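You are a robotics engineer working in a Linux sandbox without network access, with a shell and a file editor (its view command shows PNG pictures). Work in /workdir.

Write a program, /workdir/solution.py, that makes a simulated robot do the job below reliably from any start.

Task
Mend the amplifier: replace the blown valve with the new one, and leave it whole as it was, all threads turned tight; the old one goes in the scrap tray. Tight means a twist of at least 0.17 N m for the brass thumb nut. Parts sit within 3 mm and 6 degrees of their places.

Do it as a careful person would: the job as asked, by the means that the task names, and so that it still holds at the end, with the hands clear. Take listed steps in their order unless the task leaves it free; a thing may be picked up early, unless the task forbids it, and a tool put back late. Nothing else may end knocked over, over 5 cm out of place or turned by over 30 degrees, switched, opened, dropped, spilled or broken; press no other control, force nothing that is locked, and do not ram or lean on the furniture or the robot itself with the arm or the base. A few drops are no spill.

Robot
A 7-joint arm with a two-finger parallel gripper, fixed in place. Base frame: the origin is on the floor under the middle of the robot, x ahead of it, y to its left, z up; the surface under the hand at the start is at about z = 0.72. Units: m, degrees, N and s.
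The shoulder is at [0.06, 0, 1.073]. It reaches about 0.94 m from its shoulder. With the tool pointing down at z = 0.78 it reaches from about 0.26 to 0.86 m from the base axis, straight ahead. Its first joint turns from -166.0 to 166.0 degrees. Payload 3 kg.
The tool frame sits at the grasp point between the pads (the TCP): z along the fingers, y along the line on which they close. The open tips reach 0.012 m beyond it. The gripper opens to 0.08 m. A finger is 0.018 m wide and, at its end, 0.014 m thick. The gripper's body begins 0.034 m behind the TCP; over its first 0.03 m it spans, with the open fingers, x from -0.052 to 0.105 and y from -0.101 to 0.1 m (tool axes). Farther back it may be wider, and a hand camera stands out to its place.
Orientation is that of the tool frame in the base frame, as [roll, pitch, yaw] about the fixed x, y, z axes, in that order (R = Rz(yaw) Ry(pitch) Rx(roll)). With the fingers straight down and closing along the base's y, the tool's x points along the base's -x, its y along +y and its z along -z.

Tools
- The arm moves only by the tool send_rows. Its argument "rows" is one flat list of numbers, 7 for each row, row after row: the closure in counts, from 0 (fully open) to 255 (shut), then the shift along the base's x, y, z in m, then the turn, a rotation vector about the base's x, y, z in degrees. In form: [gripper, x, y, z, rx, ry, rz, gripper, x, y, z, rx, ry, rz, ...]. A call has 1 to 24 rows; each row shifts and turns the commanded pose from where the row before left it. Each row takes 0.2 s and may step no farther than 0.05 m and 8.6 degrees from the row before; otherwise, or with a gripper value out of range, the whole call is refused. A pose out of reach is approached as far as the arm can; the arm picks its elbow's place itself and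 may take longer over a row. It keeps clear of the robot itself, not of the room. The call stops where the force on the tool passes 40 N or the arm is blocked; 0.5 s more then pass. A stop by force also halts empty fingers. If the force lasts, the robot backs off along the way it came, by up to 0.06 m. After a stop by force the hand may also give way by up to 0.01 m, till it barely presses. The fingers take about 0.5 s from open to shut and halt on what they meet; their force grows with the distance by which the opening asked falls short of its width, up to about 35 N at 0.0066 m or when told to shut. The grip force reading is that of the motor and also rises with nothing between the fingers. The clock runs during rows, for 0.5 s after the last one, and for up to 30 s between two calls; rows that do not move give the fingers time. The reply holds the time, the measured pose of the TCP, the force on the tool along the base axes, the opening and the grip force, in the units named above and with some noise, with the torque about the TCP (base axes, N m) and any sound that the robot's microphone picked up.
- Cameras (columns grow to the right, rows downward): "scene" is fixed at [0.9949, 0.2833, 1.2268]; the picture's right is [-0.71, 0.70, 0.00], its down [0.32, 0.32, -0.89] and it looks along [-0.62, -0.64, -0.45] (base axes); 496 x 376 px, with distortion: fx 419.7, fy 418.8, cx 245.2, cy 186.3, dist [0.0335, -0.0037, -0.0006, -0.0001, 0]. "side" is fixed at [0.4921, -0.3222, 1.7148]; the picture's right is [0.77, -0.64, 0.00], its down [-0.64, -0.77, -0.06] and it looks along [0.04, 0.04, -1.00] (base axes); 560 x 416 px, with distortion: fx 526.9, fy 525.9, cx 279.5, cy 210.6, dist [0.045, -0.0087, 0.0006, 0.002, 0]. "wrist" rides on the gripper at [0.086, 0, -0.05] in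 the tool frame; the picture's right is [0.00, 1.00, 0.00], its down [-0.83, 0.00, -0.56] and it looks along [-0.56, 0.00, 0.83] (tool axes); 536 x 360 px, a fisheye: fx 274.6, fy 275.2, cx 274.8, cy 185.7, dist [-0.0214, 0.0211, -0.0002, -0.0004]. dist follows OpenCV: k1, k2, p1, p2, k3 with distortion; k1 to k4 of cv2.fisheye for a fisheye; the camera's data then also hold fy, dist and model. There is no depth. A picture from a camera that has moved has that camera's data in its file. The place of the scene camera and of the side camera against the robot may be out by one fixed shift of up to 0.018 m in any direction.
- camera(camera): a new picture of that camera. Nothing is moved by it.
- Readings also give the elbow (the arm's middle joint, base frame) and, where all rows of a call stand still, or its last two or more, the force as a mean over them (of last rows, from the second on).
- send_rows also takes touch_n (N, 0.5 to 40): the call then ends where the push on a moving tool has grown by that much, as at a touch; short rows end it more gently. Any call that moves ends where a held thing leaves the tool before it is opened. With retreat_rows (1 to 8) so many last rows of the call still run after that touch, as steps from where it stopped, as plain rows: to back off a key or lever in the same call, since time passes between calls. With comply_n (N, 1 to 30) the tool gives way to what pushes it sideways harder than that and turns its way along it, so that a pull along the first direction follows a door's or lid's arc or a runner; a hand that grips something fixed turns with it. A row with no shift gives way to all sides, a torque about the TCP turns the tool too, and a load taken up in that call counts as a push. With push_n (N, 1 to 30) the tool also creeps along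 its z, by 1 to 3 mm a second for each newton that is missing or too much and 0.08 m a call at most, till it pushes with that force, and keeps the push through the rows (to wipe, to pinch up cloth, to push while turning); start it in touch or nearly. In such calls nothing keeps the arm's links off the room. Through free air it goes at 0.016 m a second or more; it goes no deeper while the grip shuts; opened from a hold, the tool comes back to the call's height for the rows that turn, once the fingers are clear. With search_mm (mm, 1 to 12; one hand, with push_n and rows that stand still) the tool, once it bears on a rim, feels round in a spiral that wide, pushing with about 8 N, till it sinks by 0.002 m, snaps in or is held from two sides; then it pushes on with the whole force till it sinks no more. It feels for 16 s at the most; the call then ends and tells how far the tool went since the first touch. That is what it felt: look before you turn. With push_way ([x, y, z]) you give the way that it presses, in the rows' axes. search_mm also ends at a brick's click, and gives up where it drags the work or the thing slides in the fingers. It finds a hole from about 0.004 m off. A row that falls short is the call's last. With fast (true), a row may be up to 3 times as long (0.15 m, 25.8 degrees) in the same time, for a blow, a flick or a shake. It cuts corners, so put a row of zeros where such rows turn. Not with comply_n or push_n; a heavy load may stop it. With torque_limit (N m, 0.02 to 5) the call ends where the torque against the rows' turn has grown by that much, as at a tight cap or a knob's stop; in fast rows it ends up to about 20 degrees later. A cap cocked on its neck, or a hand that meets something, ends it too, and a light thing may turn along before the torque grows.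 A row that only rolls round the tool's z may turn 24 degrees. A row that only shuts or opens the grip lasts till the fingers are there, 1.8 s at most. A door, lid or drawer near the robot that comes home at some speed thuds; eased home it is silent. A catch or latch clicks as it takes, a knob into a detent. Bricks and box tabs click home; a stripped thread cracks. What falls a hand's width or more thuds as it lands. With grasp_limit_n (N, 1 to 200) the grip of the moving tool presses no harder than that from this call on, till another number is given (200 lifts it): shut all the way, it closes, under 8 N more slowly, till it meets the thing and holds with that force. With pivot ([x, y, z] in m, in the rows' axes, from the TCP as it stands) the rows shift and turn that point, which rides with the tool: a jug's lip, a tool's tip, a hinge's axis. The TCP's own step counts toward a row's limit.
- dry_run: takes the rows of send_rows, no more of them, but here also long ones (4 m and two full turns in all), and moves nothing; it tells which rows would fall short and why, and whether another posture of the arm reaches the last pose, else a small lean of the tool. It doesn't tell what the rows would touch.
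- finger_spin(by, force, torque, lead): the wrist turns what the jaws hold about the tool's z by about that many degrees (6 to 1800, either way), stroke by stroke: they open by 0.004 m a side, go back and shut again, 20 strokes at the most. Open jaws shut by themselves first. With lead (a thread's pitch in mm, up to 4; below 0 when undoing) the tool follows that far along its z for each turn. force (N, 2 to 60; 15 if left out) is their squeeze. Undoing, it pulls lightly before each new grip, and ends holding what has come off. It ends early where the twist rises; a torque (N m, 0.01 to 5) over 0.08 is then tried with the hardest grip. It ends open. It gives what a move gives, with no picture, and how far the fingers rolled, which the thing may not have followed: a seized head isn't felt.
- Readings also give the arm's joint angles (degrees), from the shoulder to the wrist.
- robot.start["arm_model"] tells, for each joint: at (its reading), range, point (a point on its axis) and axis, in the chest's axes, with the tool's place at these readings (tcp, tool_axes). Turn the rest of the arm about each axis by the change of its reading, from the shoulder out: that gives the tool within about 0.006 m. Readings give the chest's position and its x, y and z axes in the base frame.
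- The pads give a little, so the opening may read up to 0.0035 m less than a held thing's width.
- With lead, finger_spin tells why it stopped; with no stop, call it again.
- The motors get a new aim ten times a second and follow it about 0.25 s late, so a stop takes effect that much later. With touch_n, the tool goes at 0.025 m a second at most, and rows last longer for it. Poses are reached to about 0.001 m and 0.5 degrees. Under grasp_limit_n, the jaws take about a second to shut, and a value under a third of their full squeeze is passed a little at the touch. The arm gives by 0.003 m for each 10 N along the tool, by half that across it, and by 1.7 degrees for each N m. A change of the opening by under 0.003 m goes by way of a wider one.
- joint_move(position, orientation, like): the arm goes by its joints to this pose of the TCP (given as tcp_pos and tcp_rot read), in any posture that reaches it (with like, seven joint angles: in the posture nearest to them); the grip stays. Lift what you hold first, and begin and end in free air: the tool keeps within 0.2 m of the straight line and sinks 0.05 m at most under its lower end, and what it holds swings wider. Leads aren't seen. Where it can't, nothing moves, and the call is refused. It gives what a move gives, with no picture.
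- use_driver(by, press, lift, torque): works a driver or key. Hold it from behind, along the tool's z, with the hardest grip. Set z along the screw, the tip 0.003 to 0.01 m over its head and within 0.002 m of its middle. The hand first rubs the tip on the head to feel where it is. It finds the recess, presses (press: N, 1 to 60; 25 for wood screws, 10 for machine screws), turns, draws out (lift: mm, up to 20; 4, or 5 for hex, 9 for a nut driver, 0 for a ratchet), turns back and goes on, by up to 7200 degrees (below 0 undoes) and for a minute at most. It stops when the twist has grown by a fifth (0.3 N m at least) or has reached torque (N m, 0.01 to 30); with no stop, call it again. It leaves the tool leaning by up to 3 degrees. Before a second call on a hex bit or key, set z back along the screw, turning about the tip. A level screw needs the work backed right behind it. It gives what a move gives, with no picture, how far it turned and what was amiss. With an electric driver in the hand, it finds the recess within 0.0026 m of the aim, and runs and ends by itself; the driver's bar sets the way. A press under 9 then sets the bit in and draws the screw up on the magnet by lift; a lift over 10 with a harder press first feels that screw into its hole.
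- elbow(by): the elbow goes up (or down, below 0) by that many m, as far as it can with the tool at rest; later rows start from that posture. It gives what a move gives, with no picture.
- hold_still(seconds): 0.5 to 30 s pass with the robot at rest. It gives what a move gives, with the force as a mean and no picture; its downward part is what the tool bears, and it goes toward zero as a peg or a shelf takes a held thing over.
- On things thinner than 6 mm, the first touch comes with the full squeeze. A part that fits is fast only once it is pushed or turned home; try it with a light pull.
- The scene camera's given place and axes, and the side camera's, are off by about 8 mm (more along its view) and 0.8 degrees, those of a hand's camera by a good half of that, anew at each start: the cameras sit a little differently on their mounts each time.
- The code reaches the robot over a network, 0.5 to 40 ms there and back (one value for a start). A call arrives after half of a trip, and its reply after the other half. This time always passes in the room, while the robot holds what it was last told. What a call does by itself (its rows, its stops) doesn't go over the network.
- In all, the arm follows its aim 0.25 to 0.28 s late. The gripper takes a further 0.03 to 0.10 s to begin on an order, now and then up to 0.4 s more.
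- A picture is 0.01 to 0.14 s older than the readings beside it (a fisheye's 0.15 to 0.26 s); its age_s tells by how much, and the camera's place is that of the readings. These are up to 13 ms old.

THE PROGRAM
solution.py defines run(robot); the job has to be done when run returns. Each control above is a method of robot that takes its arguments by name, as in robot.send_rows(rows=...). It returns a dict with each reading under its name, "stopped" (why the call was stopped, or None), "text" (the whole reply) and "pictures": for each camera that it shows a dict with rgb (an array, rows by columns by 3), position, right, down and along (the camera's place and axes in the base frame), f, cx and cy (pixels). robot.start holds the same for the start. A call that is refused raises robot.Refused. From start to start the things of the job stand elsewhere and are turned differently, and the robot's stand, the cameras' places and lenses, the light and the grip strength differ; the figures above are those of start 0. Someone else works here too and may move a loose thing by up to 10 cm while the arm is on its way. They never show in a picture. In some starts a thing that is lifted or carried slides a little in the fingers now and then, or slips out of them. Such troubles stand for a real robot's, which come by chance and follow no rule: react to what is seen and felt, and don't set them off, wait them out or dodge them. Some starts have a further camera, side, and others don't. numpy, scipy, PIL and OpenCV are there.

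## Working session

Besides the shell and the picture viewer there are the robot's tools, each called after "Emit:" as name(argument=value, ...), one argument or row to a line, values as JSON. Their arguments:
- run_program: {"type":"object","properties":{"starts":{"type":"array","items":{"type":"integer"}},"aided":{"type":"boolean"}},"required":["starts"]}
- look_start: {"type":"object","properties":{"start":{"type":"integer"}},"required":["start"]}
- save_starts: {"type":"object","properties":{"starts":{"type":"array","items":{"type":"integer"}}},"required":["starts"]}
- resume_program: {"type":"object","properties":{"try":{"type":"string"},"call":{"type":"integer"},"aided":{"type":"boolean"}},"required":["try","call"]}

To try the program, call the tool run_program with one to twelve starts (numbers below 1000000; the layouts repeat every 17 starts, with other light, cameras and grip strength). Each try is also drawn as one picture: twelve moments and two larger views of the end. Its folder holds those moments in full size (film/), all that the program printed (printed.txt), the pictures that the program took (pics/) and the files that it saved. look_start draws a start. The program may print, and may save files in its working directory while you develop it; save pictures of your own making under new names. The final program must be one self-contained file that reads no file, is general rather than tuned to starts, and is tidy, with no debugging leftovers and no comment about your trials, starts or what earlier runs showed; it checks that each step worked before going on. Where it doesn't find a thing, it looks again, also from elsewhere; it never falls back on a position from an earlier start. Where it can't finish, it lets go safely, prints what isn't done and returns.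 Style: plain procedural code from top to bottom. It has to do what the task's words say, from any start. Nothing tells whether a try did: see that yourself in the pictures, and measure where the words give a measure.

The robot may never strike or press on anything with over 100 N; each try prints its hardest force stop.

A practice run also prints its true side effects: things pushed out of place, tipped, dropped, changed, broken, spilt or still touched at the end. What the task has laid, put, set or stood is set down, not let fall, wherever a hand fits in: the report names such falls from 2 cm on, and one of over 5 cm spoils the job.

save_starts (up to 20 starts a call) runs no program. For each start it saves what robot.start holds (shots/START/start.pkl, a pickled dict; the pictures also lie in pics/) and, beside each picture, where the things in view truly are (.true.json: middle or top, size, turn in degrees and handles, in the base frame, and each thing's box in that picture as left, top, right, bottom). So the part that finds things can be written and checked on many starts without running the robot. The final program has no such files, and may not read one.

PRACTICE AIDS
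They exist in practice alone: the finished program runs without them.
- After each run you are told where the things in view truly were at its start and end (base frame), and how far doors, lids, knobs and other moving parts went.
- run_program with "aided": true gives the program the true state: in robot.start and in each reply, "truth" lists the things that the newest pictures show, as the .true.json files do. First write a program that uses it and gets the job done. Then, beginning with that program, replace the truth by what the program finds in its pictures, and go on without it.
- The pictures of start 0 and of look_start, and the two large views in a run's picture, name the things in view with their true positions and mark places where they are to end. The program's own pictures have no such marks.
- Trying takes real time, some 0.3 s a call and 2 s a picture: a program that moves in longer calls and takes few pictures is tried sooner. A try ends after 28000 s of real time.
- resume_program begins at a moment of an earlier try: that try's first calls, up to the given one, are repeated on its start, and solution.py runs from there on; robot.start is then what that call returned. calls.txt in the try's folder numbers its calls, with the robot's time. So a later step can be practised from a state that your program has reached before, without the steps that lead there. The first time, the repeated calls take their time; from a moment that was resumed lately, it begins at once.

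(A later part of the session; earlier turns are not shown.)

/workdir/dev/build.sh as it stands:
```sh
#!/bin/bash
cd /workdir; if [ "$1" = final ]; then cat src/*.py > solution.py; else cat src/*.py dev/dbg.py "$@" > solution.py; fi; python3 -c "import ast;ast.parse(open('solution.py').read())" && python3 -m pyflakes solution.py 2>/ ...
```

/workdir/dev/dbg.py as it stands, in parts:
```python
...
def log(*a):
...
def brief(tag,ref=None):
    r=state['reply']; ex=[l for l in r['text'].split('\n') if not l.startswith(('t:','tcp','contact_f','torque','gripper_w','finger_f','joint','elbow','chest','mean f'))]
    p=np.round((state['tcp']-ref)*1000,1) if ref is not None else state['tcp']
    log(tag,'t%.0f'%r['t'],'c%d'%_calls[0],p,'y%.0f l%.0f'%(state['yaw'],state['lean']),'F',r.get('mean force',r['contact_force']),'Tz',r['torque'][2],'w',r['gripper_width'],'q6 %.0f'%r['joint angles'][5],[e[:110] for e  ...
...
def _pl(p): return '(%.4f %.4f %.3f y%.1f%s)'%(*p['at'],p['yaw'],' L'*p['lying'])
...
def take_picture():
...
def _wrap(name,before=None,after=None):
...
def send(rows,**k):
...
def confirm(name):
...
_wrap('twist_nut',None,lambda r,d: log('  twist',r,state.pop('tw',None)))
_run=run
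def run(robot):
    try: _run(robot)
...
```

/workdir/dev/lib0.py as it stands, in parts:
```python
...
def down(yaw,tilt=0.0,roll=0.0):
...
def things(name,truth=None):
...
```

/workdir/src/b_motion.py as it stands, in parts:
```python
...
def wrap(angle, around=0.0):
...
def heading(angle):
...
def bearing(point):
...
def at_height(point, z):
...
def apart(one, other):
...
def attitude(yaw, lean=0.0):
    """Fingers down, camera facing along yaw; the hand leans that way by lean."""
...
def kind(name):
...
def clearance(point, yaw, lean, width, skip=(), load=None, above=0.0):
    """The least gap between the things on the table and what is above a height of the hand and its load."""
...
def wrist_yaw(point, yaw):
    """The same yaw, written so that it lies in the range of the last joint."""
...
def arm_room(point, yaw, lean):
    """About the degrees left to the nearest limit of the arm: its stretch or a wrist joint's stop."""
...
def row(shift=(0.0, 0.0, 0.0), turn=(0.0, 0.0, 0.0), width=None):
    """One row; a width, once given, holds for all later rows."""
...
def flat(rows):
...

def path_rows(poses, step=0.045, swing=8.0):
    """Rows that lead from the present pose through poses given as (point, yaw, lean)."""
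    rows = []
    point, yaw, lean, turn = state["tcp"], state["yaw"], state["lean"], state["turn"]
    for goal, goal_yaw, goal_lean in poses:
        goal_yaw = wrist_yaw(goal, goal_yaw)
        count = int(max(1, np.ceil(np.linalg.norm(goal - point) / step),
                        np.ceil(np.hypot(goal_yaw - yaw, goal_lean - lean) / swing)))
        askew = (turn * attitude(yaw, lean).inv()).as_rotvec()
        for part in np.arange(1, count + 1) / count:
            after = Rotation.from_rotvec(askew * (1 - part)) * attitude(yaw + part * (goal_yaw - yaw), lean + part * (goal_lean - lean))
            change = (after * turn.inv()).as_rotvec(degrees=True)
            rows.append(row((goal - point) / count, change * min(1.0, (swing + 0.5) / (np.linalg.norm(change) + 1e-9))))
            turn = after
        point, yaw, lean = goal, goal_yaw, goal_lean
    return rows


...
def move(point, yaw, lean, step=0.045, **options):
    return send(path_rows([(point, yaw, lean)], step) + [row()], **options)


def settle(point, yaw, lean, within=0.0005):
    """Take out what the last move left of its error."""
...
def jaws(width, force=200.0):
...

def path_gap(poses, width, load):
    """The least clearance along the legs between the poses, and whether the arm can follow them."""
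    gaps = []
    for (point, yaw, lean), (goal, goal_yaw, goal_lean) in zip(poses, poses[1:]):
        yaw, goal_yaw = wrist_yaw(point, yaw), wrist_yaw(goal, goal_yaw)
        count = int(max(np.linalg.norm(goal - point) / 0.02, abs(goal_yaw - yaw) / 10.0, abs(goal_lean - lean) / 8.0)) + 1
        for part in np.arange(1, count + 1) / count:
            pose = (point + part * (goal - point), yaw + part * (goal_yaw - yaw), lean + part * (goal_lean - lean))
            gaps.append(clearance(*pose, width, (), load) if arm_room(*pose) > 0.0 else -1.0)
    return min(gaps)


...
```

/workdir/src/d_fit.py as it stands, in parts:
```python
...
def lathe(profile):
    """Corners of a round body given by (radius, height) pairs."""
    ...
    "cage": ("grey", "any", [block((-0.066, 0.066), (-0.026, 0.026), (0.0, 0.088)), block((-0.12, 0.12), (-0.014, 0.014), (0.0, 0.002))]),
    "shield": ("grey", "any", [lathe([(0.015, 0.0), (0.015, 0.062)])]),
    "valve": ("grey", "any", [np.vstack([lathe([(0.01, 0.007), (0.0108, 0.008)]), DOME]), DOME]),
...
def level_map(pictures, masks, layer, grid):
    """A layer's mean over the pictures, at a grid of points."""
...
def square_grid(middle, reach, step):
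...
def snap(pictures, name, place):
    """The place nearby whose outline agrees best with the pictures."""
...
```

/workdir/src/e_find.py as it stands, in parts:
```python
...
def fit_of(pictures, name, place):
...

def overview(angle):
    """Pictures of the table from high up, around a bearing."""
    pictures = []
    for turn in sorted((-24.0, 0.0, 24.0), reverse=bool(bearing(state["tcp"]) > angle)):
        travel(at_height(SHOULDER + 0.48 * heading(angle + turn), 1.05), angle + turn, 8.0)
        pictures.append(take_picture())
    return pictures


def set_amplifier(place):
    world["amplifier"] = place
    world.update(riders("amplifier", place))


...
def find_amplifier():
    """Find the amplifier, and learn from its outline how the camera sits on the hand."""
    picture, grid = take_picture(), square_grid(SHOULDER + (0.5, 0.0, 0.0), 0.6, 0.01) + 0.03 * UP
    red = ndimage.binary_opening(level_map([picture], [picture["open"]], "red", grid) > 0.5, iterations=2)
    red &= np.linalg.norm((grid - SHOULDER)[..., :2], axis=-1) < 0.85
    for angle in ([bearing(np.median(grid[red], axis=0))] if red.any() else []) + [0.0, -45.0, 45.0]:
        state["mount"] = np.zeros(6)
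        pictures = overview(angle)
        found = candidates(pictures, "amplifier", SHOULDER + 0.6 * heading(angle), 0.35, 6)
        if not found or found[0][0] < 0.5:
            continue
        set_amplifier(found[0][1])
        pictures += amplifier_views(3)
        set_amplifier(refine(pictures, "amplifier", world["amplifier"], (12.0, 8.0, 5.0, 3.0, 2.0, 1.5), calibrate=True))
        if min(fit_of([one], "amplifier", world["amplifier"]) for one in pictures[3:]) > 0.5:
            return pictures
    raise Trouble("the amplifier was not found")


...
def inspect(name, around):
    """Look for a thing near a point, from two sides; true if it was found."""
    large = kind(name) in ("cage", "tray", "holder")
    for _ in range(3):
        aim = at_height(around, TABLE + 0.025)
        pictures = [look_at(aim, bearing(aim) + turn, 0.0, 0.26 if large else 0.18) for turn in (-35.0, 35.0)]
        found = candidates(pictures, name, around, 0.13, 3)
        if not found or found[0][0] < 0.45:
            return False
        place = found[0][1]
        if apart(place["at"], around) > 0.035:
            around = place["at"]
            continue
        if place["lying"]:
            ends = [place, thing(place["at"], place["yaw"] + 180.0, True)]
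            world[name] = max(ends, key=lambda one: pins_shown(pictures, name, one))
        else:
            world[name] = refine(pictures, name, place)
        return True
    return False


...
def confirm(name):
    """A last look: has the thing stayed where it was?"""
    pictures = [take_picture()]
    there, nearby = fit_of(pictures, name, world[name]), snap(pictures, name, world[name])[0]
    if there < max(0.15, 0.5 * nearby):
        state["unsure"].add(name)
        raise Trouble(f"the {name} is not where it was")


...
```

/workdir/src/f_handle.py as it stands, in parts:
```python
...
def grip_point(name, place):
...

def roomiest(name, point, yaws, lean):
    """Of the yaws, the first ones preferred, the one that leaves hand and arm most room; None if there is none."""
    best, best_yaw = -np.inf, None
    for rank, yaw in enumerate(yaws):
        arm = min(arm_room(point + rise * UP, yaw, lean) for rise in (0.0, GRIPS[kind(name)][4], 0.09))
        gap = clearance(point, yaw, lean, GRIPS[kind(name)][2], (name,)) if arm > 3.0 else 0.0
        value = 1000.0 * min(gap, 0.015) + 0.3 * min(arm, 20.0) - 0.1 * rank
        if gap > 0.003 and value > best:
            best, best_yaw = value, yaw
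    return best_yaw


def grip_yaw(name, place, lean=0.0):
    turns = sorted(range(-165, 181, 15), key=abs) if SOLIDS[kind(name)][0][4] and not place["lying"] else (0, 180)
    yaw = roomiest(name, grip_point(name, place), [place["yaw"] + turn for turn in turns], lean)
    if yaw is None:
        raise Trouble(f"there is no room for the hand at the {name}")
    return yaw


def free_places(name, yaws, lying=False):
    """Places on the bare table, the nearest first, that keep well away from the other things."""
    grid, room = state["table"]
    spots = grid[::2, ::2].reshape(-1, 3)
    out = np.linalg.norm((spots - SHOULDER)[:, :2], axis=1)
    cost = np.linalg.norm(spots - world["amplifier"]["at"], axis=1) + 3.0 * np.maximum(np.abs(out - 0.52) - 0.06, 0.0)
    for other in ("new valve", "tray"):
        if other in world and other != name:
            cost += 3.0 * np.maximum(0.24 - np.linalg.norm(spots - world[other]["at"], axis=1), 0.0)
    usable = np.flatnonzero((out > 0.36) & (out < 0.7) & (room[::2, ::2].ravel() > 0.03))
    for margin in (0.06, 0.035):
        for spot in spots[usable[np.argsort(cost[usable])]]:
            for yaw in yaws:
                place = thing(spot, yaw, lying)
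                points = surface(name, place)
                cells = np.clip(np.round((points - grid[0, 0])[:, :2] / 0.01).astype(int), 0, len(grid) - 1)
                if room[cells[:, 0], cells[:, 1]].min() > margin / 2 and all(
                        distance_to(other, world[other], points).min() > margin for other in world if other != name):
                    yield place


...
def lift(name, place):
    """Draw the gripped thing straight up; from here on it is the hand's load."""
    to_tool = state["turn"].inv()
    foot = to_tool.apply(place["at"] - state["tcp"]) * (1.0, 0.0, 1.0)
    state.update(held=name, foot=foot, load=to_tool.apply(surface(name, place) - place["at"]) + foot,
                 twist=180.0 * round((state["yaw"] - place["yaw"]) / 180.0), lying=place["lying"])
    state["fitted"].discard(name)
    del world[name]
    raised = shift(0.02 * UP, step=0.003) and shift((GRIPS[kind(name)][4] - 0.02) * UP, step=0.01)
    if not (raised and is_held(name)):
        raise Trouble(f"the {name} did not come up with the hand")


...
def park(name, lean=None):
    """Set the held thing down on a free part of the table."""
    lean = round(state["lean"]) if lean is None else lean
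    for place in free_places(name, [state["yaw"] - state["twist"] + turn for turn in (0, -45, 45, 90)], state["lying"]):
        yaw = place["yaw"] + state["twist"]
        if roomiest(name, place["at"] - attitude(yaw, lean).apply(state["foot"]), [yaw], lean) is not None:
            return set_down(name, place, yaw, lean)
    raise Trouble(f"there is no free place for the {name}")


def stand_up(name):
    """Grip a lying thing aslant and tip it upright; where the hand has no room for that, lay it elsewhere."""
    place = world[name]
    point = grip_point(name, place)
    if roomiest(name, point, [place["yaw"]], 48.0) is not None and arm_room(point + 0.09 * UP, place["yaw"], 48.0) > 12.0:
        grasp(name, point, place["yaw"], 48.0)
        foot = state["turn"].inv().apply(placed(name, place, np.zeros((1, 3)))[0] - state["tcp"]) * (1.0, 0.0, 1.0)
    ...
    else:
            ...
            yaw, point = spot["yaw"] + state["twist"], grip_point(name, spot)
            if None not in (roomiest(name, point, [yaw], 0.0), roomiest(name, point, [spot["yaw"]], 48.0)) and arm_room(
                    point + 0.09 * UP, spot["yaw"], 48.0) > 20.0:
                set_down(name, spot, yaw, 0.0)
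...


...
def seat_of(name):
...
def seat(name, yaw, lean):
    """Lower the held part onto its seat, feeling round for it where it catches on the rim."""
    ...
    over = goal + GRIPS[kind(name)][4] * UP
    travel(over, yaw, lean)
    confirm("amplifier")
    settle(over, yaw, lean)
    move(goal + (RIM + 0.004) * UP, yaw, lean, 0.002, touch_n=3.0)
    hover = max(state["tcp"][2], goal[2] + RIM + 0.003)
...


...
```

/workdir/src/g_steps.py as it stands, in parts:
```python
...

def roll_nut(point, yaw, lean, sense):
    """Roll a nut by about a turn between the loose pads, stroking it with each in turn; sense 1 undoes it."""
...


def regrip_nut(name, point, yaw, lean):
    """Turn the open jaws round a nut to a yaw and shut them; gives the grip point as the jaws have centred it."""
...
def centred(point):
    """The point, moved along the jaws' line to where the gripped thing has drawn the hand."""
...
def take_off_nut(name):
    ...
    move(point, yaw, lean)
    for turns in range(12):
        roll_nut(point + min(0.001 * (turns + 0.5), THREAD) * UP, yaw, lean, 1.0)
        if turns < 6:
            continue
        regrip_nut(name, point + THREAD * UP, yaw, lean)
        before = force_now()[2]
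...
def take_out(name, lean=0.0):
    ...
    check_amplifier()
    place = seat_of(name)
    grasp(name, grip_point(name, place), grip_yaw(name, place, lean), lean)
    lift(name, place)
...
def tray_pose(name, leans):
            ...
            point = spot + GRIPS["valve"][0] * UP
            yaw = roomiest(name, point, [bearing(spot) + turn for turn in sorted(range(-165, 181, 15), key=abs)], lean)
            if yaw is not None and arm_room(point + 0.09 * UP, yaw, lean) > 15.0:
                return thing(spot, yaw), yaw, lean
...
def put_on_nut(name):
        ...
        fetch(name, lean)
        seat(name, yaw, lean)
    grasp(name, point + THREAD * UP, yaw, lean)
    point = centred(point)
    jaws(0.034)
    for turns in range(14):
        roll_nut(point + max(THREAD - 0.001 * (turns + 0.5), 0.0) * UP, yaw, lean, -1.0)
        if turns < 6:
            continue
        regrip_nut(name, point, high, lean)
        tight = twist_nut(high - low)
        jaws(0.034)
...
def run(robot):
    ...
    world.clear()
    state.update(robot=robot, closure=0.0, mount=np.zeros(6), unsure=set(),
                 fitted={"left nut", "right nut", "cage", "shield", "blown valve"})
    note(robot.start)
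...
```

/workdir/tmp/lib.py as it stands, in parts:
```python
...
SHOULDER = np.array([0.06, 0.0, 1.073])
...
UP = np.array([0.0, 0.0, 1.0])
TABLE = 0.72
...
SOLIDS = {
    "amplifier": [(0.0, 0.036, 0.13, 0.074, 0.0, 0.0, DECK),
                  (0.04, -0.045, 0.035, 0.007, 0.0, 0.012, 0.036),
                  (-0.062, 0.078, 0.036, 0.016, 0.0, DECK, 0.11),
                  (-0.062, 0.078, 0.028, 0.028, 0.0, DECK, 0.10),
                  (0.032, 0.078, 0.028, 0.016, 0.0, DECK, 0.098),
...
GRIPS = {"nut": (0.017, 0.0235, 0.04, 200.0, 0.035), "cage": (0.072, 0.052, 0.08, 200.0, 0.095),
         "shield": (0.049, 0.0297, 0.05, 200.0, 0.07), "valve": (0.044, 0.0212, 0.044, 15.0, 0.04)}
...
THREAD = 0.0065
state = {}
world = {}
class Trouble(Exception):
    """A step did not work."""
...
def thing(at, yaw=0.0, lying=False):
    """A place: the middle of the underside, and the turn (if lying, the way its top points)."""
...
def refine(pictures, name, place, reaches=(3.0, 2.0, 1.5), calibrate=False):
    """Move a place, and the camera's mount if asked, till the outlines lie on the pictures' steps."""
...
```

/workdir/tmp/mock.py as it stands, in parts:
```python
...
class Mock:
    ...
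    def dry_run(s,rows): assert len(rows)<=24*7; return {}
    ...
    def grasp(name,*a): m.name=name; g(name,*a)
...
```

View /workdir/tmp/m.png

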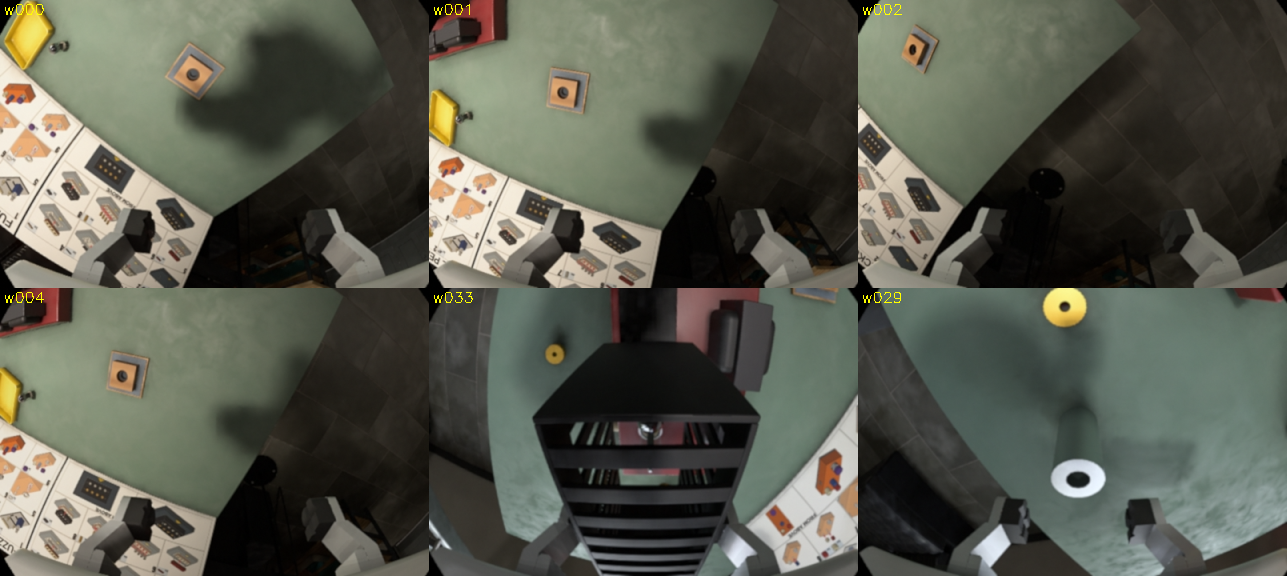

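```bash
cd /workdir; python3 - <<'E'
p='src/b_motion.py'; s=open(p).read()
s=s.replace('''def path_rows(poses, step=0.045, swing=8.0):
    """Rows that lead from the present pose through poses given as (point, yaw, lean)."""''','''def path_rows(poses, step=0.045, swing=8.0, pause=2):
    """Rows that lead from the present pose through poses given as (point, yaw, lean), with a pause at each."""''')
s=s.replace('''            turn = after
        point, yaw, lean = goal, goal_yaw, goal_lean
''','''            turn = after
        rows += [row()] * pause
        point, yaw, lean = goal, goal_yaw, goal_lean
''')
s=s.replace('''    return send(path_rows([(point, yaw, lean)], step) + [row()], **options)''','''    return send(path_rows([(point, yaw, lean)], step, pause=1), **options)''')
a=s.index('def path_gap')
s=s[:a]+'''def leg_gap(start, goal, width, load):
    """The least clearance between two poses; below zero also where the arm cannot follow."""
    (point, yaw, lean), (end, end_yaw, end_lean) = start, goal
    yaw, end_yaw = wrist_yaw(point, yaw), wrist_yaw(end, end_yaw)
    count = int(max(np.linalg.norm(end - point) / 0.02, abs(end_yaw - yaw) / 10.0, abs(end_lean - lean) / 8.0)) + 1
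    poses = [(point + part * (end - point), yaw + part * (end_yaw - yaw), lean + part * (end_lean - lean))
             for part in np.arange(count + 1) / count]
    if min(arm_room(*pose) for pose in poses) < min(0.0, arm_room(*start) - 2.0):
        return -1.0
    return min(clearance(*pose, width, (), load) for pose in poses)


def ways_to(goal, load):
    """Ways to a pose, the lowest first: up, across over the loose things, and down."""
    point, yaw, lean = state["tcp"], state["yaw"], state["lean"]
    safe = TABLE + 0.09 + (0.0 if load is None else max(0.0, -attitude(*goal[1:]).apply(load)[:, 2].min() - 0.015))
    if apart(point, goal[0]) < 0.01 and abs(wrap(goal[1] - yaw)) < 3.0 and abs(goal[2] - lean) < 3.0:
        yield [goal]
    for height in max(min(point[2], goal[0][2]), safe) + np.arange(0.0, 0.25, 0.015):
        leave, arrive = (at_height(p, max(p[2], height)) for p in (point, goal[0]))
        inner = [p - max(0.0, apart(p, SHOULDER) - 0.62) * heading(bearing(p)) for p in (leave, arrive)]
        yield [(leave, yaw, lean), (arrive, *goal[1:]), goal]
        yield [(leave, yaw, lean), (inner[0], yaw, 0.0), (inner[1], goal[1], 0.0), (arrive, *goal[1:]), goal]


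def travel(point, yaw, lean=0.0):
    """Go to a pose; only the first and the last leg, which are upright, may pass close to things."""
    width, load = max(state["width"], 0.08 * (1.0 - state["closure"] / 255.0)), state.get("load")
    start, goal = (state["tcp"], state["yaw"], state["lean"]), (point, yaw, lean)
    leaving, arriving = (min(0.02, clearance(*pose, width, (), load)) - 0.003 for pose in (start, goal))
    for way in ways_to(goal, load):
        needs = [leaving] + [0.02] * (len(way) - 2) + [arriving] if len(way) > 1 else [min(leaving, arriving)]
        legs = list(zip([start] + way, way))
        if any(leg_gap(*leg, width, load) < need for leg, need in zip(legs, needs)):
            continue
        way = [end for begin, end in legs if np.linalg.norm(end[0] - begin[0]) > 1e-4 or end[1:] != begin[1:]] or [goal]
        if "would fall short" in state["robot"].dry_run(rows=flat(path_rows(way, 0.3, 40.0, 0))):
            continue
        if not send(path_rows(way, 0.045 if load is None else 0.03) + [row()]):
            raise Trouble("the hand was stopped on its way")
        return
    raise Trouble("there is no clear way for the hand")
'''
open(p,'w').write(s)

p='src/e_find.py'; s=open(p).read()
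a=s.index('def overview'); b=s.index('def set_amplifier')
s=s[:a]+'''def high_view(angle):
    travel(at_height(SHOULDER + 0.48 * heading(angle), 1.05), angle, 8.0)
    return take_picture()


def overview(angle):
    """Pictures of the table from high up, around a bearing."""
    return [high_view(angle + turn) for turn in sorted((-24.0, 0.0, 24.0), reverse=bool(bearing(state["tcp"]) > angle))]


def red_bearings():
    """Look round, farther and farther to both sides, and give the bearing of whatever is red on the table."""
    first, grid = bearing(state["tcp"]), square_grid(SHOULDER, 0.85, 0.01) + 0.03 * UP
    for turn in (0.0, -35.0, 35.0, -70.0, 70.0, -105.0, 105.0):
        if abs(first + turn) < 120.0:
            picture = high_view(first + turn) if turn or "amplifier" in world else take_picture()
            red = ndimage.binary_opening(level_map([picture], [picture["open"]], "red", grid) > 0.5, iterations=2)
            labels, count = ndimage.label(red & (np.abs(np.linalg.norm((grid - SHOULDER)[..., :2], axis=-1) - 0.57) < 0.27))
            if count:
                yield float(np.clip(bearing(grid[labels == 1 + np.bincount(labels[labels > 0] - 1).argmax()].mean(axis=0)), -115.0, 115.0))


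'''+s[b:]
a=s.index('    picture, grid = take_picture()'); b=s.index('        state["mount"] = np.zeros(6)')
s=s[:a]+'    for angle in red_bearings():\n'+s[b:]
s=s.replace('''    there, nearby = fit_of(pictures, name, world[name]), snap(pictures, name, world[name])[0]
    if there < max(0.15, 0.5 * nearby):''','''    value, place = snap(pictures, name, world[name])
    if value < 0.2 or (fit_of(pictures, name, world[name]) < 0.6 * value and apart(place["at"], world[name]["at"]) > 0.004):''')
open(p,'w').write(s)

p='src/d_fit.py'; s=open(p).read()
s=s.replace('''[lathe([(0.015, 0.0), (0.015, 0.062)])]),''','''[lathe([(0.015, 0.0), (0.015, 0.062)]), lathe([(0.015, 0.062)])]),''')
open(p,'w').write(s)

p='src/f_handle.py'; s=open(p).read()
s=s.replace('''def roomiest(name, point, yaws, lean):
    """Of the yaws, the first ones preferred, the one that leaves hand and arm most room; None if there is none."""''','''def roomiest(name, point, yaws, lean, slack=3.0):
    """Of the yaws, the first ones preferred, the one that leaves hand and arm most room; None if there is none."""''')
s=s.replace("for rise in (0.0, GRIPS[kind(name)][4], 0.09))","for rise in (0.0, 0.1))")
s=s.replace("(name,)) if arm > 3.0 else 0.0","(name,)) if arm > slack else 0.0")
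s=s.replace('''def grip_yaw(name, place, lean=0.0):
    turns = sorted(range(-165, 181, 15), key=abs) if SOLIDS[kind(name)][0][4] and not place["lying"] else (0, 180)
    yaw = roomiest(name, grip_point(name, place), [place["yaw"] + turn for turn in turns], lean)
''','''def all_round(yaw, step=15):
    return [yaw + turn for turn in sorted(range(step - 180, 181, step), key=abs)]


def grip_yaw(name, place, lean=0.0):
    yaws = all_round(place["yaw"], 180 if name == "cage" or place["lying"] else 15)
    yaw = roomiest(name, grip_point(name, place), yaws, lean)
''')
s=s.replace('''.min() > margin / 2 and all(''','''.min() > 0.7 * margin and all(''')
s=s.replace('''    for place in free_places(name, [state["yaw"] - state["twist"] + turn for turn in (0, -45, 45, 90)], state["lying"]):
        yaw = place["yaw"] + state["twist"]
        if roomiest(name, place["at"] - attitude(yaw, lean).apply(state["foot"]), [yaw], lean) is not None:
''','''    for place in free_places(name, all_round(state["yaw"] - state["twist"], 45), state["lying"]):
        yaw = place["yaw"] + state["twist"]
        if roomiest(name, place["at"] - attitude(yaw, lean).apply(state["foot"]), [yaw], lean, 20.0) is not None:
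''')
s=s.replace('''    if roomiest(name, point, [place["yaw"]], 48.0) is not None and arm_room(point + 0.09 * UP, place["yaw"], 48.0) > 12.0:''','''    if roomiest(name, point, [place["yaw"]], 48.0, 10.0) is not None:''')
s=s.replace('''            if None not in (roomiest(name, point, [yaw], 0.0), roomiest(name, point, [spot["yaw"]], 48.0)) and arm_room(
                    point + 0.09 * UP, spot["yaw"], 48.0) > 20.0:''','''            if None not in (roomiest(name, point, [yaw], 0.0, 20.0), roomiest(name, point, [spot["yaw"]], 48.0, 20.0)):''')
s=s.replace('''    travel(over, yaw, lean)
    confirm("amplifier")
''','''    travel(over, yaw, lean)
    if name != "cage":
        confirm("amplifier")
''')
s=s.replace('''twist=180.0 * round((state["yaw"] - place["yaw"]) / 180.0), lying=place["lying"])''','''twist=state["yaw"] - place["yaw"] if name == "cage" or place["lying"] else 0.0, lying=place["lying"])''')
open(p,'w').write(s)

p='src/g_steps.py'; s=open(p).read()
a=s.index('def roll_nut'); b=s.index('def regrip_nut')
s=s[:a]+'''def roll_nut(name, point, yaw, lean, rounds):
    """Roll a nut between the loose pads, stroking it with each in turn: about five rounds undo it by a turn."""
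    along, across = 0.009 * np.sign(rounds) * heading(yaw), 0.0036 * heading(yaw + 90.0)
    settle(point + np.clip(0.0002 * (state["rolled"][name] + rounds / 2), 0.0, THREAD) * UP, yaw, lean, 0.0008)
    state["rolled"][name] += rounds
    strokes = [row(width=0.027), row(along - across)]
    strokes += [row(-2 * along), row(2 * across), row(2 * along), row(-2 * across)] * abs(rounds)
    if not send(strokes + [row(across - along)]):
        raise Trouble(f"the hand was stopped at the {name}")


'''+s[b:]
s=s.replace('''    for turns in range(12):
        roll_nut(point + min(0.001 * (turns + 0.5), THREAD) * UP, yaw, lean, 1.0)
        if turns < 6:
            continue
        regrip_nut''','''    while state["rolled"][name] < 25:
        roll_nut(name, point, yaw, lean, 5)
    for _ in range(8):
        roll_nut(name, point, yaw, lean, 3)
        regrip_nut''')
s=s.replace('''        seat(name, yaw, lean)
    grasp(name, point + THREAD * UP, yaw, lean)
    point = centred(point)
    jaws(0.034)
    for turns in range(14):
        roll_nut(point + max(THREAD - 0.001 * (turns + 0.5), 0.0) * UP, yaw, lean, -1.0)
        if turns < 6:
            continue
        regrip_nut''','''        seat(name, yaw, lean)
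        state["rolled"][name] = 33
    grasp(name, point + np.clip(0.0002 * state["rolled"][name], 0.0, THREAD) * UP, yaw, lean)
    point = centred(point)
    jaws(0.034)
    while state["rolled"][name] > 3:
        roll_nut(name, point, yaw, lean, -5)
    for _ in range(8):
        roll_nut(name, point, yaw, lean, -4)
        regrip_nut''')
s=s.replace('''            yaw = roomiest(name, point, [bearing(spot) + turn for turn in sorted(range(-165, 181, 15), key=abs)], lean)
            if yaw is not None and arm_room(point + 0.09 * UP, yaw, lean) > 15.0:''','''            yaw = roomiest(name, point, all_round(bearing(spot)), lean, 12.0)
            if yaw is not None:''')
s=s.replace('''unsure=set(),
''','''unsure=set(), rolled={"left nut": 0, "right nut": 0},
''')
open(p,'w').write(s)

p='dev/dbg.py'; s=open(p).read()
s=s.replace("'chest','mean f'))]","'chest','mean f','stops so'))]; ex=[l.replace('the force on the tool changed by as much as was asked','touch').replace('stopped in row','row').split(';')[0].split(' (the read')[0] for l in ex]")
s=s.replace('''_run=run
''','''def _extra(r,name,*a):
    if EXTRA and not world[name]['lying'] and name!='new valve':
        keep=dict(world[name]); log('  (extra look)',_pl(keep)); inspect(name,keep['at']+(.012,.01,0)); world[name]=keep
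_wrap('park',None,_extra)
EXTRA=True
_run=run
''')
open(p,'w').write(s)
E
python3 tmp/mock.py 2>&1 | grep -v mended | cut -c1-190
```

```text
34 t454 cpu 8 lef(-0.04,-0.13 r0.46) rig(0.03,-0.18 r0.48) cag(0.17,-0.30 r0.55) shi(-0.14,-0.12 r0.40) blo(0.24,-0.06 r0.72)
18 t474 cpu 8 lef(0.00,-0.13 r0.50) rig(0.06,-0.19 r0.53) cag(-0.29,0.10 r0.47) shi(-0.21,0.16 r0.56) blo(0.27,-0.07 r0.77)
19 t461 cpu 8 lef(-0.01,-0.13 r0.51) rig(0.11,-0.12 r0.47) cag(0.25,0.01 r0.58) shi(-0.06,-0.23 r0.46) blo(0.18,0.21 r0.79)
37 t455 cpu 7 lef(0.04,-0.13 r0.56) rig(0.02,-0.21 r0.49) cag(0.16,-0.21 r0.47) shi(-0.07,-0.28 r0.47) blo(0.27,0.01 r0.70)
21 t454 cpu 7 lef(0.07,-0.14 r0.52) rig(0.18,-0.11 r0.52) cag(-0.01,-0.19 r0.52) shi(0.24,-0.05 r0.57) blo(0.22,0.17 r0.79)
39 t473 cpu 8 lef(0.02,-0.13 r0.46) rig(0.11,-0.13 r0.54) cag(-0.41,0.22 r0.47) shi(-0.07,-0.13 r0.37) blo(0.13,0.26 r0.75)
23 t446 cpu 8 lef(0.01,-0.13 r0.52) rig(0.09,-0.13 r0.57) cag(0.05,-0.23 r0.46) shi(-0.08,-0.13 r0.49) blo(0.24,0.04 r0.78)
41 t471 cpu 8 lef(0.03,-0.13 r0.51) rig(0.10,-0.17 r0.46) cag(0.21,-0.20 r0.45) shi(-0.06,-0.11 r0.54) blo(0.25,0.04 r0.70) new(-0.04,-0.21 r0.44)
42 t436 cpu 8 lef(0.07,-0.13 r0.45) rig(0.20,-0.06 r0.47) cag(0.30,0.01 r0.53) shi(0.04,-0.22 r0.40) blo(0.20,0.23 r0.76)
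43 t446 cpu 8 lef(0.08,-0.14 r0.47) rig(0.14,-0.19 r0.46) cag(0.29,-0.18 r0.56) shi(-0.21,0.01 r0.58) blo(0.24,0.03 r0.69)
44 t440 cpu 8 lef(-0.06,-0.12 r0.49) rig(0.19,-0.09 r0.46) cag(-0.16,-0.22 r0.47) shi(0.07,-0.13 r0.44) blo(0.22,0.15 r0.70)
Trouble: there is no clear way for the hand.
Trouble: there is no clear way for the hand.
Trouble: there is no clear way for the hand.
Trouble: there is no clear way for the hand.
Trouble: there is no clear way for the hand.
Not done: put on the cage, do up the left nut, do up the right nut.
28 t423 cpu 7 lef(0.21,0.04 r0.47) rig(0.21,0.12 r0.54) cag(0.30,0.23 r0.60) shi(-0.02,-0.40 r0.52) blo(0.04,0.31 r0.79) cag(0.05,-0.21 r0.46) cag(0.05,-0.21 r0.46) cag(0.05,-0.21 r0.46) cag
46 t468 cpu 8 lef(-0.05,-0.11 r0.52) rig(-0.07,-0.19 r0.46) cag(-0.02,-0.35 r0.48) shi(-0.20,-0.00 r0.46) blo(0.20,-0.17 r0.72)
47 t461 cpu 7 lef(-0.00,-0.17 r0.58) rig(0.09,-0.17 r0.57) cag(-0.02,-0.27 r0.48) shi(0.18,-0.21 r0.55) blo(0.24,0.03 r0.79)
48 t453 cpu 9 lef(-0.00,-0.13 r0.53) rig(-0.10,-0.14 r0.47) cag(0.06,-0.23 r0.48) shi(-0.20,-0.12 r0.47) blo(0.24,0.01 r0.78)
32 t535 cpu 8 lef(0.18,-0.12 r0.57) rig(0.16,-0.22 r0.49) cag(0.28,-0.08 r0.59) shi(0.02,-0.35 r0.46) blo(0.24,0.15 r0.82) newL(0.08,-0.15 r0.58) new(0.08,-0.15 r0.58)
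33 t473 cpu 8 lef(-0.04,-0.12 r0.49) rig(0.06,-0.14 r0.55) cag(-0.26,-0.02 r0.46) shi(-0.22,0.09 r0.57) blo(0.26,0.02 r0.81)
```

```bash
cd /workdir; python3 - <<'E'
p='src/f_handle.py'; s=open(p).read()
s=s.replace('''    yaws = all_round(place["yaw"], 180 if name == "cage" or place["lying"] else 15)
    yaw = roomiest(name, grip_point(name, place), yaws, lean)
    if yaw is None:
        raise Trouble(f"there is no room for the hand at the {name}")
    return yaw
''','''    """How to turn the hand for a thing. A long one is gripped the same way round each time, if that can be done."""
    for yaws in ([place["yaw"]], [place["yaw"] + 180.0]) if name == "cage" or place["lying"] else [all_round(place["yaw"])]:
        yaw = roomiest(name, grip_point(name, place), yaws, lean, 5.0)
        if yaw is not None:
            return yaw
    raise Trouble(f"there is no room for the hand at the {name}")
''')
s=s.replace('''if name == "cage" or place["lying"] else 0.0, lying''','''if place["lying"] else 0.0, lying''')
open(p,'w').write(s)
p='src/g_steps.py'; s=open(p).read()
s=s.replace('''    place = seat_of(name)
    seat(name, place["yaw"] + state["twist"] if name == "cage" else grip_yaw(name, place), 0.0)''','''    seat(name, grip_yaw(name, seat_of(name)), 0.0)''')
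open(p,'w').write(s)
p='src/e_find.py'; s=open(p).read()
s=s.replace('''        else:
            world[name] = refine(pictures, name, place)
''','''        else:
            former = world.get(name, place)["yaw"]
            place = refine(pictures, name, place)
            world[name] = thing(place["at"], former if SOLIDS[kind(name)][0][4] else wrap(2.0 * place["yaw"], 2.0 * former) / 2.0)
''')
open(p,'w').write(s)
E
python3 tmp/mock.py 28 39 18 2>&1 | grep -v mended | cut -c1-190; dev/build.sh
```

```text
18 t474 cpu 9 lef(0.00,-0.13 r0.50) rig(0.06,-0.19 r0.53) cag(-0.29,0.10 r0.47) shi(-0.21,0.16 r0.56) blo(0.27,-0.07 r0.77)
39 t473 cpu 8 lef(0.02,-0.13 r0.46) rig(0.11,-0.13 r0.54) cag(-0.41,0.22 r0.47) shi(-0.07,-0.13 r0.37) blo(0.13,0.26 r0.75)
28 t495 cpu 8 lef(0.21,0.04 r0.47) rig(0.21,0.12 r0.54) cag(0.30,0.23 r0.60) shi(-0.02,-0.40 r0.52) blo(0.04,0.31 r0.79)
```

Emit:
run_program(
  starts=[0,22,32,28],
  aided=true,
)

```text
start 0: the program ran to its end; ended at 748 s after 467 calls; force stops 0; side effects: none; picture: runs/034_start0/film.png
truly, at the start (base frame, m): practice amplifier middle [0.621, -0.231, 0.775], turned -76.0 degrees; valve cage middle [0.592, -0.238, 0.812], turned -76.0 degrees; tall output valve middle [0.593, -0.242, 0.807], turned -76.0 degrees; tall output valve middle [0.602, -0.281, 0.807], turned -76.0 degrees; new valve middle [0.684, -0.026, 0.748], turned -18.0 degrees; valve shield middle [0.581, -0.195, 0.799], turned -76.0 degrees; brass thumb nut middle [0.566, -0.135, 0.777], turned -76.0 degrees; brass thumb nut middle [0.617, -0.341, 0.777], turned -76.0 degrees; blown valve middle [0.581, -0.195, 0.797], turned -76.0 degrees; scrap tray top [0.587, -0.484, 0.724], turned 3.0 degrees
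truly, at the end (base frame, m): practice amplifier middle [0.62, -0.231, 0.775], turned -77.0 degrees; valve cage middle [0.592, -0.238, 0.812], turned -76.0 degrees; tall output valve middle [0.592, -0.242, 0.807], turned -77.0 degrees; tall output valve middle [0.601, -0.28, 0.807], turned -77.0 degrees; new valve middle [0.581, -0.195, 0.797], turned -154.0 degrees; valve shield middle [0.581, -0.195, 0.799], turned -77.0 degrees; brass thumb nut middle [0.566, -0.135, 0.777], turned -107.0 degrees; brass thumb nut middle [0.616, -0.341, 0.777], turned 37.0 degrees; blown valve middle [0.589, -0.485, 0.752], turned -12.0 degrees; scrap tray top [0.587, -0.484, 0.724], turned 3.0 degrees; scrap tray middle [0.587, -0.484, 0.734], turned 3.0 degrees; spare valve holder middle [0.594, -0.016, 0.733], turned -74.0 degrees; boom microphone middle [0.83, -0.47, 1.007], turned 90.0 degrees
The amplifier is mended.

start 22: the program ran to its end; ended at 227 s after 162 calls; force stops 5, the hardest at 40 N; side effects: none; picture: runs/034_start22/film.png
truly, at the start (base frame, m): practice amplifier middle [0.134, -0.497, 0.775], turned -115.0 degrees; valve cage middle [0.107, -0.484, 0.812], turned -115.0 degrees; tall output valve middle [0.105, -0.488, 0.807], turned -115.0 degrees; tall output valve middle [0.088, -0.524, 0.807], turned -115.0 degrees; new valve middle [0.339, -0.613, 0.748], turned -21.0 degrees; valve shield middle [0.126, -0.444, 0.799], turned -115.0 degrees; brass thumb nut middle [0.152, -0.388, 0.777], turned -115.0 degrees; brass thumb nut middle [0.062, -0.58, 0.777], turned -115.0 degrees; blown valve middle [0.126, -0.444, 0.797], turned -115.0 degrees; scrap tray top [0.293, -0.715, 0.724], turned -59.0 degrees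; spare valve holder middle [0.424, -0.342, 0.733], turned -128.0 degrees
truly, at the end (base frame, m): practice amplifier middle [0.134, -0.499, 0.775], turned -116.0 degrees; valve cage middle [0.107, -0.486, 0.812], turned -116.0 degrees; tall output valve middle [0.105, -0.49, 0.807], turned -116.0 degrees; tall output valve middle [0.088, -0.526, 0.807], turned -116.0 degrees; new valve middle [0.339, -0.613, 0.748], turned -21.0 degrees; valve shield middle [0.126, -0.446, 0.799], turned -116.0 degrees; brass thumb nut middle [0.153, -0.391, 0.781], turned 104.0 degrees; brass thumb nut middle [0.061, -0.581, 0.777], turned -116.0 degrees; blown valve middle [0.126, -0.446, 0.797], turned -116.0 degrees; scrap tray top [0.293, -0.715, 0.724], turned -59.0 degrees; spare valve holder middle [0.424, -0.342, 0.733], turned -128.0 degrees; scrap tray middle [0.293, -0.715, 0.734], turned -59.0 degrees
Trouble: the hand was stopped at the left nut.
Trouble: the hand was stopped at the left nut.
Trouble: the hand was stopped at the left nut.
Trouble: the hand was stopped at the left nut.
Trouble: the hand was stopped at the left nut.
Not done: take off the left nut, take off the right nut, take off the cage, take off the shield, scrap the blown valve, put in the new valve, put on the shield, put on the cage, do up the left nut, do up the right nut.

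start 32: the program ran to its end; ended at 1000 s after 637 calls; force stops 0; side effects: none; picture: runs/034_start32/film.png
truly, at the start (base frame, m): practice amplifier middle [0.743, 0.371, 0.775], turned -89.0 degrees; valve cage middle [0.713, 0.371, 0.812], turned -89.0 degrees; tall output valve middle [0.713, 0.367, 0.807], turned -89.0 degrees; tall output valve middle [0.713, 0.327, 0.807], turned -89.0 degrees; new valve middle [0.585, 0.434, 0.731], turned -136.0 degrees; valve shield middle [0.712, 0.415, 0.799], turned -89.0 degrees; brass thumb nut middle [0.711, 0.477, 0.777], turned -89.0 degrees; brass thumb nut middle [0.714, 0.265, 0.777], turned -89.0 degrees; scrap tray top [0.89, 0.138, 0.724], turned -43.0 degrees; spare valve holder middle [0.521, 0.491, 0.733], turned -46.0 degrees
truly, at the end (base frame, m): practice amplifier middle [0.741, 0.371, 0.775], turned -89.0 degrees; valve cage middle [0.711, 0.37, 0.812], turned -89.0 degrees; tall output valve middle [0.711, 0.366, 0.807], turned -89.0 degrees; tall output valve middle [0.712, 0.326, 0.807], turned -89.0 degrees; new valve middle [0.711, 0.414, 0.797], turned -124.0 degrees; valve shield middle [0.711, 0.414, 0.799], turned -90.0 degrees; brass thumb nut middle [0.71, 0.476, 0.777], turned -71.0 degrees; brass thumb nut middle [0.713, 0.264, 0.777], turned -76.0 degrees; blown valve middle [0.87, 0.14, 0.752], turned -5.0 degrees; scrap tray top [0.89, 0.138, 0.724], turned -43.0 degrees; spare valve holder middle [0.521, 0.491, 0.733], turned -46.0 degrees
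Trouble: the new valve does not stand.
Trouble: the new valve is not where it was.
The amplifier is mended.

start 28: the program ran to its end; ended at 233 s after 278 calls; force stops 2, the hardest at 40 N; side effects: none; picture: runs/034_start28/film.png
truly, at the start (base frame, m): practice amplifier middle [0.546, 0.374, 0.775], turned -105.0 degrees; valve cage middle [0.517, 0.382, 0.812], turned -105.0 degrees; tall output valve middle [0.516, 0.378, 0.807], turned -105.0 degrees; tall output valve middle [0.505, 0.339, 0.807], turned -105.0 degrees; new valve middle [0.375, 0.462, 0.748], turned -67.0 degrees; valve shield middle [0.528, 0.424, 0.799], turned -105.0 degrees; brass thumb nut middle [0.545, 0.484, 0.777], turned -105.0 degrees; brass thumb nut middle [0.489, 0.28, 0.777], turned -105.0 degrees; scrap tray top [0.823, 0.276, 0.724], turned -104.0 degrees
truly, at the end (base frame, m): practice amplifier middle [0.546, 0.374, 0.775], turned -105.0 degrees; valve cage middle [0.517, 0.382, 0.812], turned -105.0 degrees; tall output valve middle [0.516, 0.378, 0.807], turned -105.0 degrees; tall output valve middle [0.505, 0.339, 0.807], turned -105.0 degrees; new valve middle [0.375, 0.462, 0.748], turned -67.0 degrees; valve shield middle [0.528, 0.424, 0.799], turned -105.0 degrees; brass thumb nut middle [0.514, 0.475, 0.776], turned 35.0 degrees; brass thumb nut middle [0.489, 0.28, 0.779], turned 134.0 degrees; scrap tray top [0.823, 0.276, 0.724], turned -104.0 degrees; spare valve holder middle [0.467, 0.581, 0.733], turned -61.0 degrees; scrap tray middle [0.823, 0.276, 0.734], turned -104.0 degrees
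Trouble: the hand was stopped on its way.
Trouble: the hand was stopped at the right nut.
Trouble: the hand was stopped at the right nut.
Trouble: there is no clear way for the hand.
Trouble: there is no clear way for the hand.
Trouble: there is no clear way for the hand.
Not done: take off the right nut, take off the cage, take off the shield, scrap the blown valve, put in the new valve, put on the shield, put on the cage, do up the left nut, do up the right nut.
```

```bash
cd /workdir; echo "### 22"; grep -v -E 'cand|let_go' runs/034_start22/log.txt | cut -c1-190 | sed -n '1,32p'; echo "### 28"; grep -v -E 'cand' runs/034_start28/log.txt | cut -c1-190 | sed -n '7,44p'
```

```text
### 22
== survey parts t0 c0 real -0
  amp (0.1073 -0.4849 0.720 y245.0) e 0.3 -29.3 y0.0 mount [-4.0796 -0.2795 -5.8224] [-0.05   -0.5017 -0.5733]
== find new valve t22 c15 real 36
  inspect new valve True (0.3394 -0.6139 0.720 y0.0) e 0.4 -0.9 tz 0.748 tilt 0
== find tray t33 c20 real 50
  inspect tray True (0.2930 -0.7164 0.720 y120.8) e -0.0 -1.4 tz 0.724 tilt 0
== take_off_nut left nut t39 c24 real 59
  amp w012 (0.1072 -0.4849 0.720 y245.0) 0.71 e 0.3 -29.4 y-0.0
  nut_room [ -22. -117. -117.  -82.]
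  confirm amplifier w013 0.69 near 0.69 at 0.0 e 0.3 -29.4 y-0.0 
  grasped t60 c38 [-1.2 -0.5 -0.8] y-117 l-22 F [-1.47, 0.88, 0.19] Tz 0.04 w 0.0232 q6 -16 
   send t83 c49 [ 0.1523 -0.3937  0.7895] y-117 l-22 F [1.1, 2.1, -0.2] Tz 0.17 w 0.0274 q6 -14 ['row 15: the force on the tool passed its limit at 40 N']
!! take_off_nut:left nut/roll_nut:left nut: the hand was stopped at the left nut t83 c49 [ 0.1523 -0.3937  0.7895] y-117 l-22 F [1.1, 2.1, -0.2] Tz 0.17 w 0.0274 q6 -14 ['row 15: the force o
== take_off_nut left nut t87 c51 real 137
  amp w014 (0.1073 -0.4861 0.720 y244.3) 0.73 e -0.0 -29.6 y0.3
  nut_room [ -22. -117. -107.  -71.]
  confirm amplifier w015 0.59 near 0.59 at 0.0 e -0.0 -29.6 y0.3 
  grasped t109 c65 [-0.7  0.3 -0.2] y-107 l-22 F [-0.47, 0.06, 0.36] Tz 0.01 w 0.0241 q6 -20 
   send t118 c72 [ 0.1523 -0.3938  0.791 ] y-117 l-22 F [0.2, -0.5, -0.3] Tz 0.01 w 0.027 q6 -14 ['row 7: the force on the tool passed its limit at 40 N']
!! take_off_nut:left nut/roll_nut:left nut: the hand was stopped at the left nut t118 c72 [ 0.1523 -0.3938  0.791 ] y-117 l-22 F [0.2, -0.5, -0.3] Tz 0.01 w 0.027 q6 -14 ['row 7: the force o
== take_off_nut left nut t122 c74 real 174
  amp w016 (0.1074 -0.4858 0.720 y244.1) 0.74 e -0.3 -29.7 y0.1
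  nut_room [ -22. -117. -107.  -71.]
  confirm amplifier w017 0.57 near 0.57 at 0.0 e -0.3 -29.7 y0.1 
  grasped t144 c88 [-0.6  0.8  0. ] y-107 l-22 F [-1.71, 0.63, 0.3] Tz -0.03 w 0.0241 q6 -20 
   send t153 c94 [ 0.1533 -0.3943  0.7914] y-117 l-22 F [-1.3, 0.9, 1.2] Tz 0.02 w 0.0273 q6 -13 ['row 11: the force on the tool passed its limit at 40 N']
!! take_off_nut:left nut/roll_nut:left nut: the hand was stopped at the left nut t153 c94 [ 0.1533 -0.3943  0.7914] y-117 l-22 F [-1.3, 0.9, 1.2] Tz 0.02 w 0.0273 q6 -13 ['row 11: the force 
== take_off_nut left nut t157 c96 real 215
  amp w018 (0.1076 -0.4864 0.720 y244.0) 0.72 e 0.2 -29.2 y0.0
  nut_room [ -22. -116. -107.  -71.]
  confirm amplifier w019 0.57 near 0.57 at 0.0 e 0.2 -29.2 y0.0 
  grasped t179 c110 [-0.6  0.4  0. ] y-107 l-22 F [-1.7, 0.2, 0.29] Tz -0.03 w 0.0238 q6 -19 
### 28
== take_off_nut left nut t32 c21 real 51
  amp w011 (0.5161 0.3814 0.720 y254.7) 0.77 e 0.7 -30.8 y-0.3
  nut_room [ 38. 115.  97. 133.]
  confirm amplifier w012 0.77 near 0.77 at 0.0 e 0.7 -30.8 y-0.3 
  grasped t54 c35 [0.4 0.4 0.4] y97 l38 F [0.51, 0.03, 0.16] Tz -0.06 w 0.024 q6 91 
  regrip t106 c64 [ 0.2 -0.1  0.5] y115 l38 F [0.51, -0.12, -0.13] Tz 0.02 w 0.0233 q6 77 
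  force [ 0.43 -0.25  0.13]
  force [ 3.77  1.02 -4.13]
  regrip t118 c75 [ 0.1 -0.2  0.3] y115 l38 F [0.02, -0.12, 0.13] Tz 0.0 w 0.0232 q6 77 
  force [ 0.3   0.11 -0.08]
  force [ 1.24  2.3  -0.17]
  lifted t124 c80 [0.5454 0.4831 0.8306] y115 l38 F [-0.2, 0.0, 0.0] Tz -0.01 w 0.0232 q6 80 
   send t127 c82 [0.5428 0.4785 0.904 ] y112 l38 F [0.6, -0.2, 0.6] Tz -0.05 w 0.0001 q6 86 ['row 7: the held thing left the tool']
!! take_off_nut:left nut/park:left nut/park:left nut/set_down:left nut/travel: the hand was stopped on its way t127 c82 [0.5428 0.4785 0.904 ] y112 l38 F [0.6, -0.2, 0.6] Tz -0.05 w 0.0001 q
let_go t127 c82 [0.5428 0.4785 0.904 ] y112 l38 F [0.6, -0.2, 0.6] Tz -0.05 w 0.0001 q6 86 ['row 7: the held thing left the tool']
== take_off_nut left nut t128 c84 real 191
== find left nut t128 c84 real 191
  inspect left nut False False False
  inspect left nut False False False
  inspect left nut False False False
  inspect left nut True (0.7736 0.2339 0.720 y0.0) e 284.6 -45.1 tz 0.777 tilt 0
== take_off_nut right nut t161 c106 real 239
  amp w024 (0.5159 0.3814 0.720 y254.7) 0.79 e 0.8 -30.9 y-0.3
  nut_room [-30.  78.  45.  81.]
  confirm amplifier w025 0.61 near 0.61 at 0.0 e 0.8 -30.9 y-0.3 
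  grasped t179 c117 [ 0.2 -0.4  0.2] y45 l-30 F [-0.07, 0.27, 0.06] Tz -0.05 w 0.0233 q6 -26 
   send t188 c124 [0.4897 0.2874 0.7886] y78 l-30 F [-0.6, 0.7, 0.1] Tz 0.02 w 0.027 q6 -6 ['row 11: the force on the tool passed its limit at 40 N']
!! take_off_nut:right nut/roll_nut:right nut: the hand was stopped at the right nut t188 c124 [0.4897 0.2874 0.7886] y78 l-30 F [-0.6, 0.7, 0.1] Tz 0.02 w 0.027 q6 -6 ['row 11: the force on 
let_go t188 c124 [0.4897 0.2874 0.7886] y78 l-30 F [-0.6, 0.7, 0.1] Tz 0.02 w 0.027 q6 -6 ['row 11: the force on the tool passed its limit at 40 N']
== take_off_nut right nut t192 c126 real 275
  amp w026 (0.5161 0.3814 0.720 y254.9) 0.79 e 0.7 -30.8 y-0.1
  nut_room [-30.  78.  45.  81.]
  confirm amplifier w027 0.58 near 0.58 at 0.0 e 0.7 -30.8 y-0.1 
  grasped t210 c136 [ 0.  -0.1 -0.1] y45 l-30 F [-0.23, 0.09, 0.19] Tz 0.01 w 0.0229 q6 -30 
   send t219 c141 [0.4903 0.2866 0.7871] y78 l-30 F [-0.7, 0.0, 0.0] Tz -0.01 w 0.0272 q6 -24 ['row 23: the force on the tool passed its limit at 40 N']
!! take_off_nut:right nut/roll_nut:right nut: the hand was stopped at the right nut t219 c141 [0.4903 0.2866 0.7871] y78 l-30 F [-0.7, 0.0, 0.0] Tz -0.01 w 0.0272 q6 -24 ['row 23: the force 
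let_go t219 c141 [0.4903 0.2866 0.7871] y78 l-30 F [-0.7, 0.0, 0.0] Tz -0.01 w 0.0272 q6 -24 ['row 23: the force on the tool passed its limit at 40 N']
== take_off_nut right nut t223 c143 real 325
```

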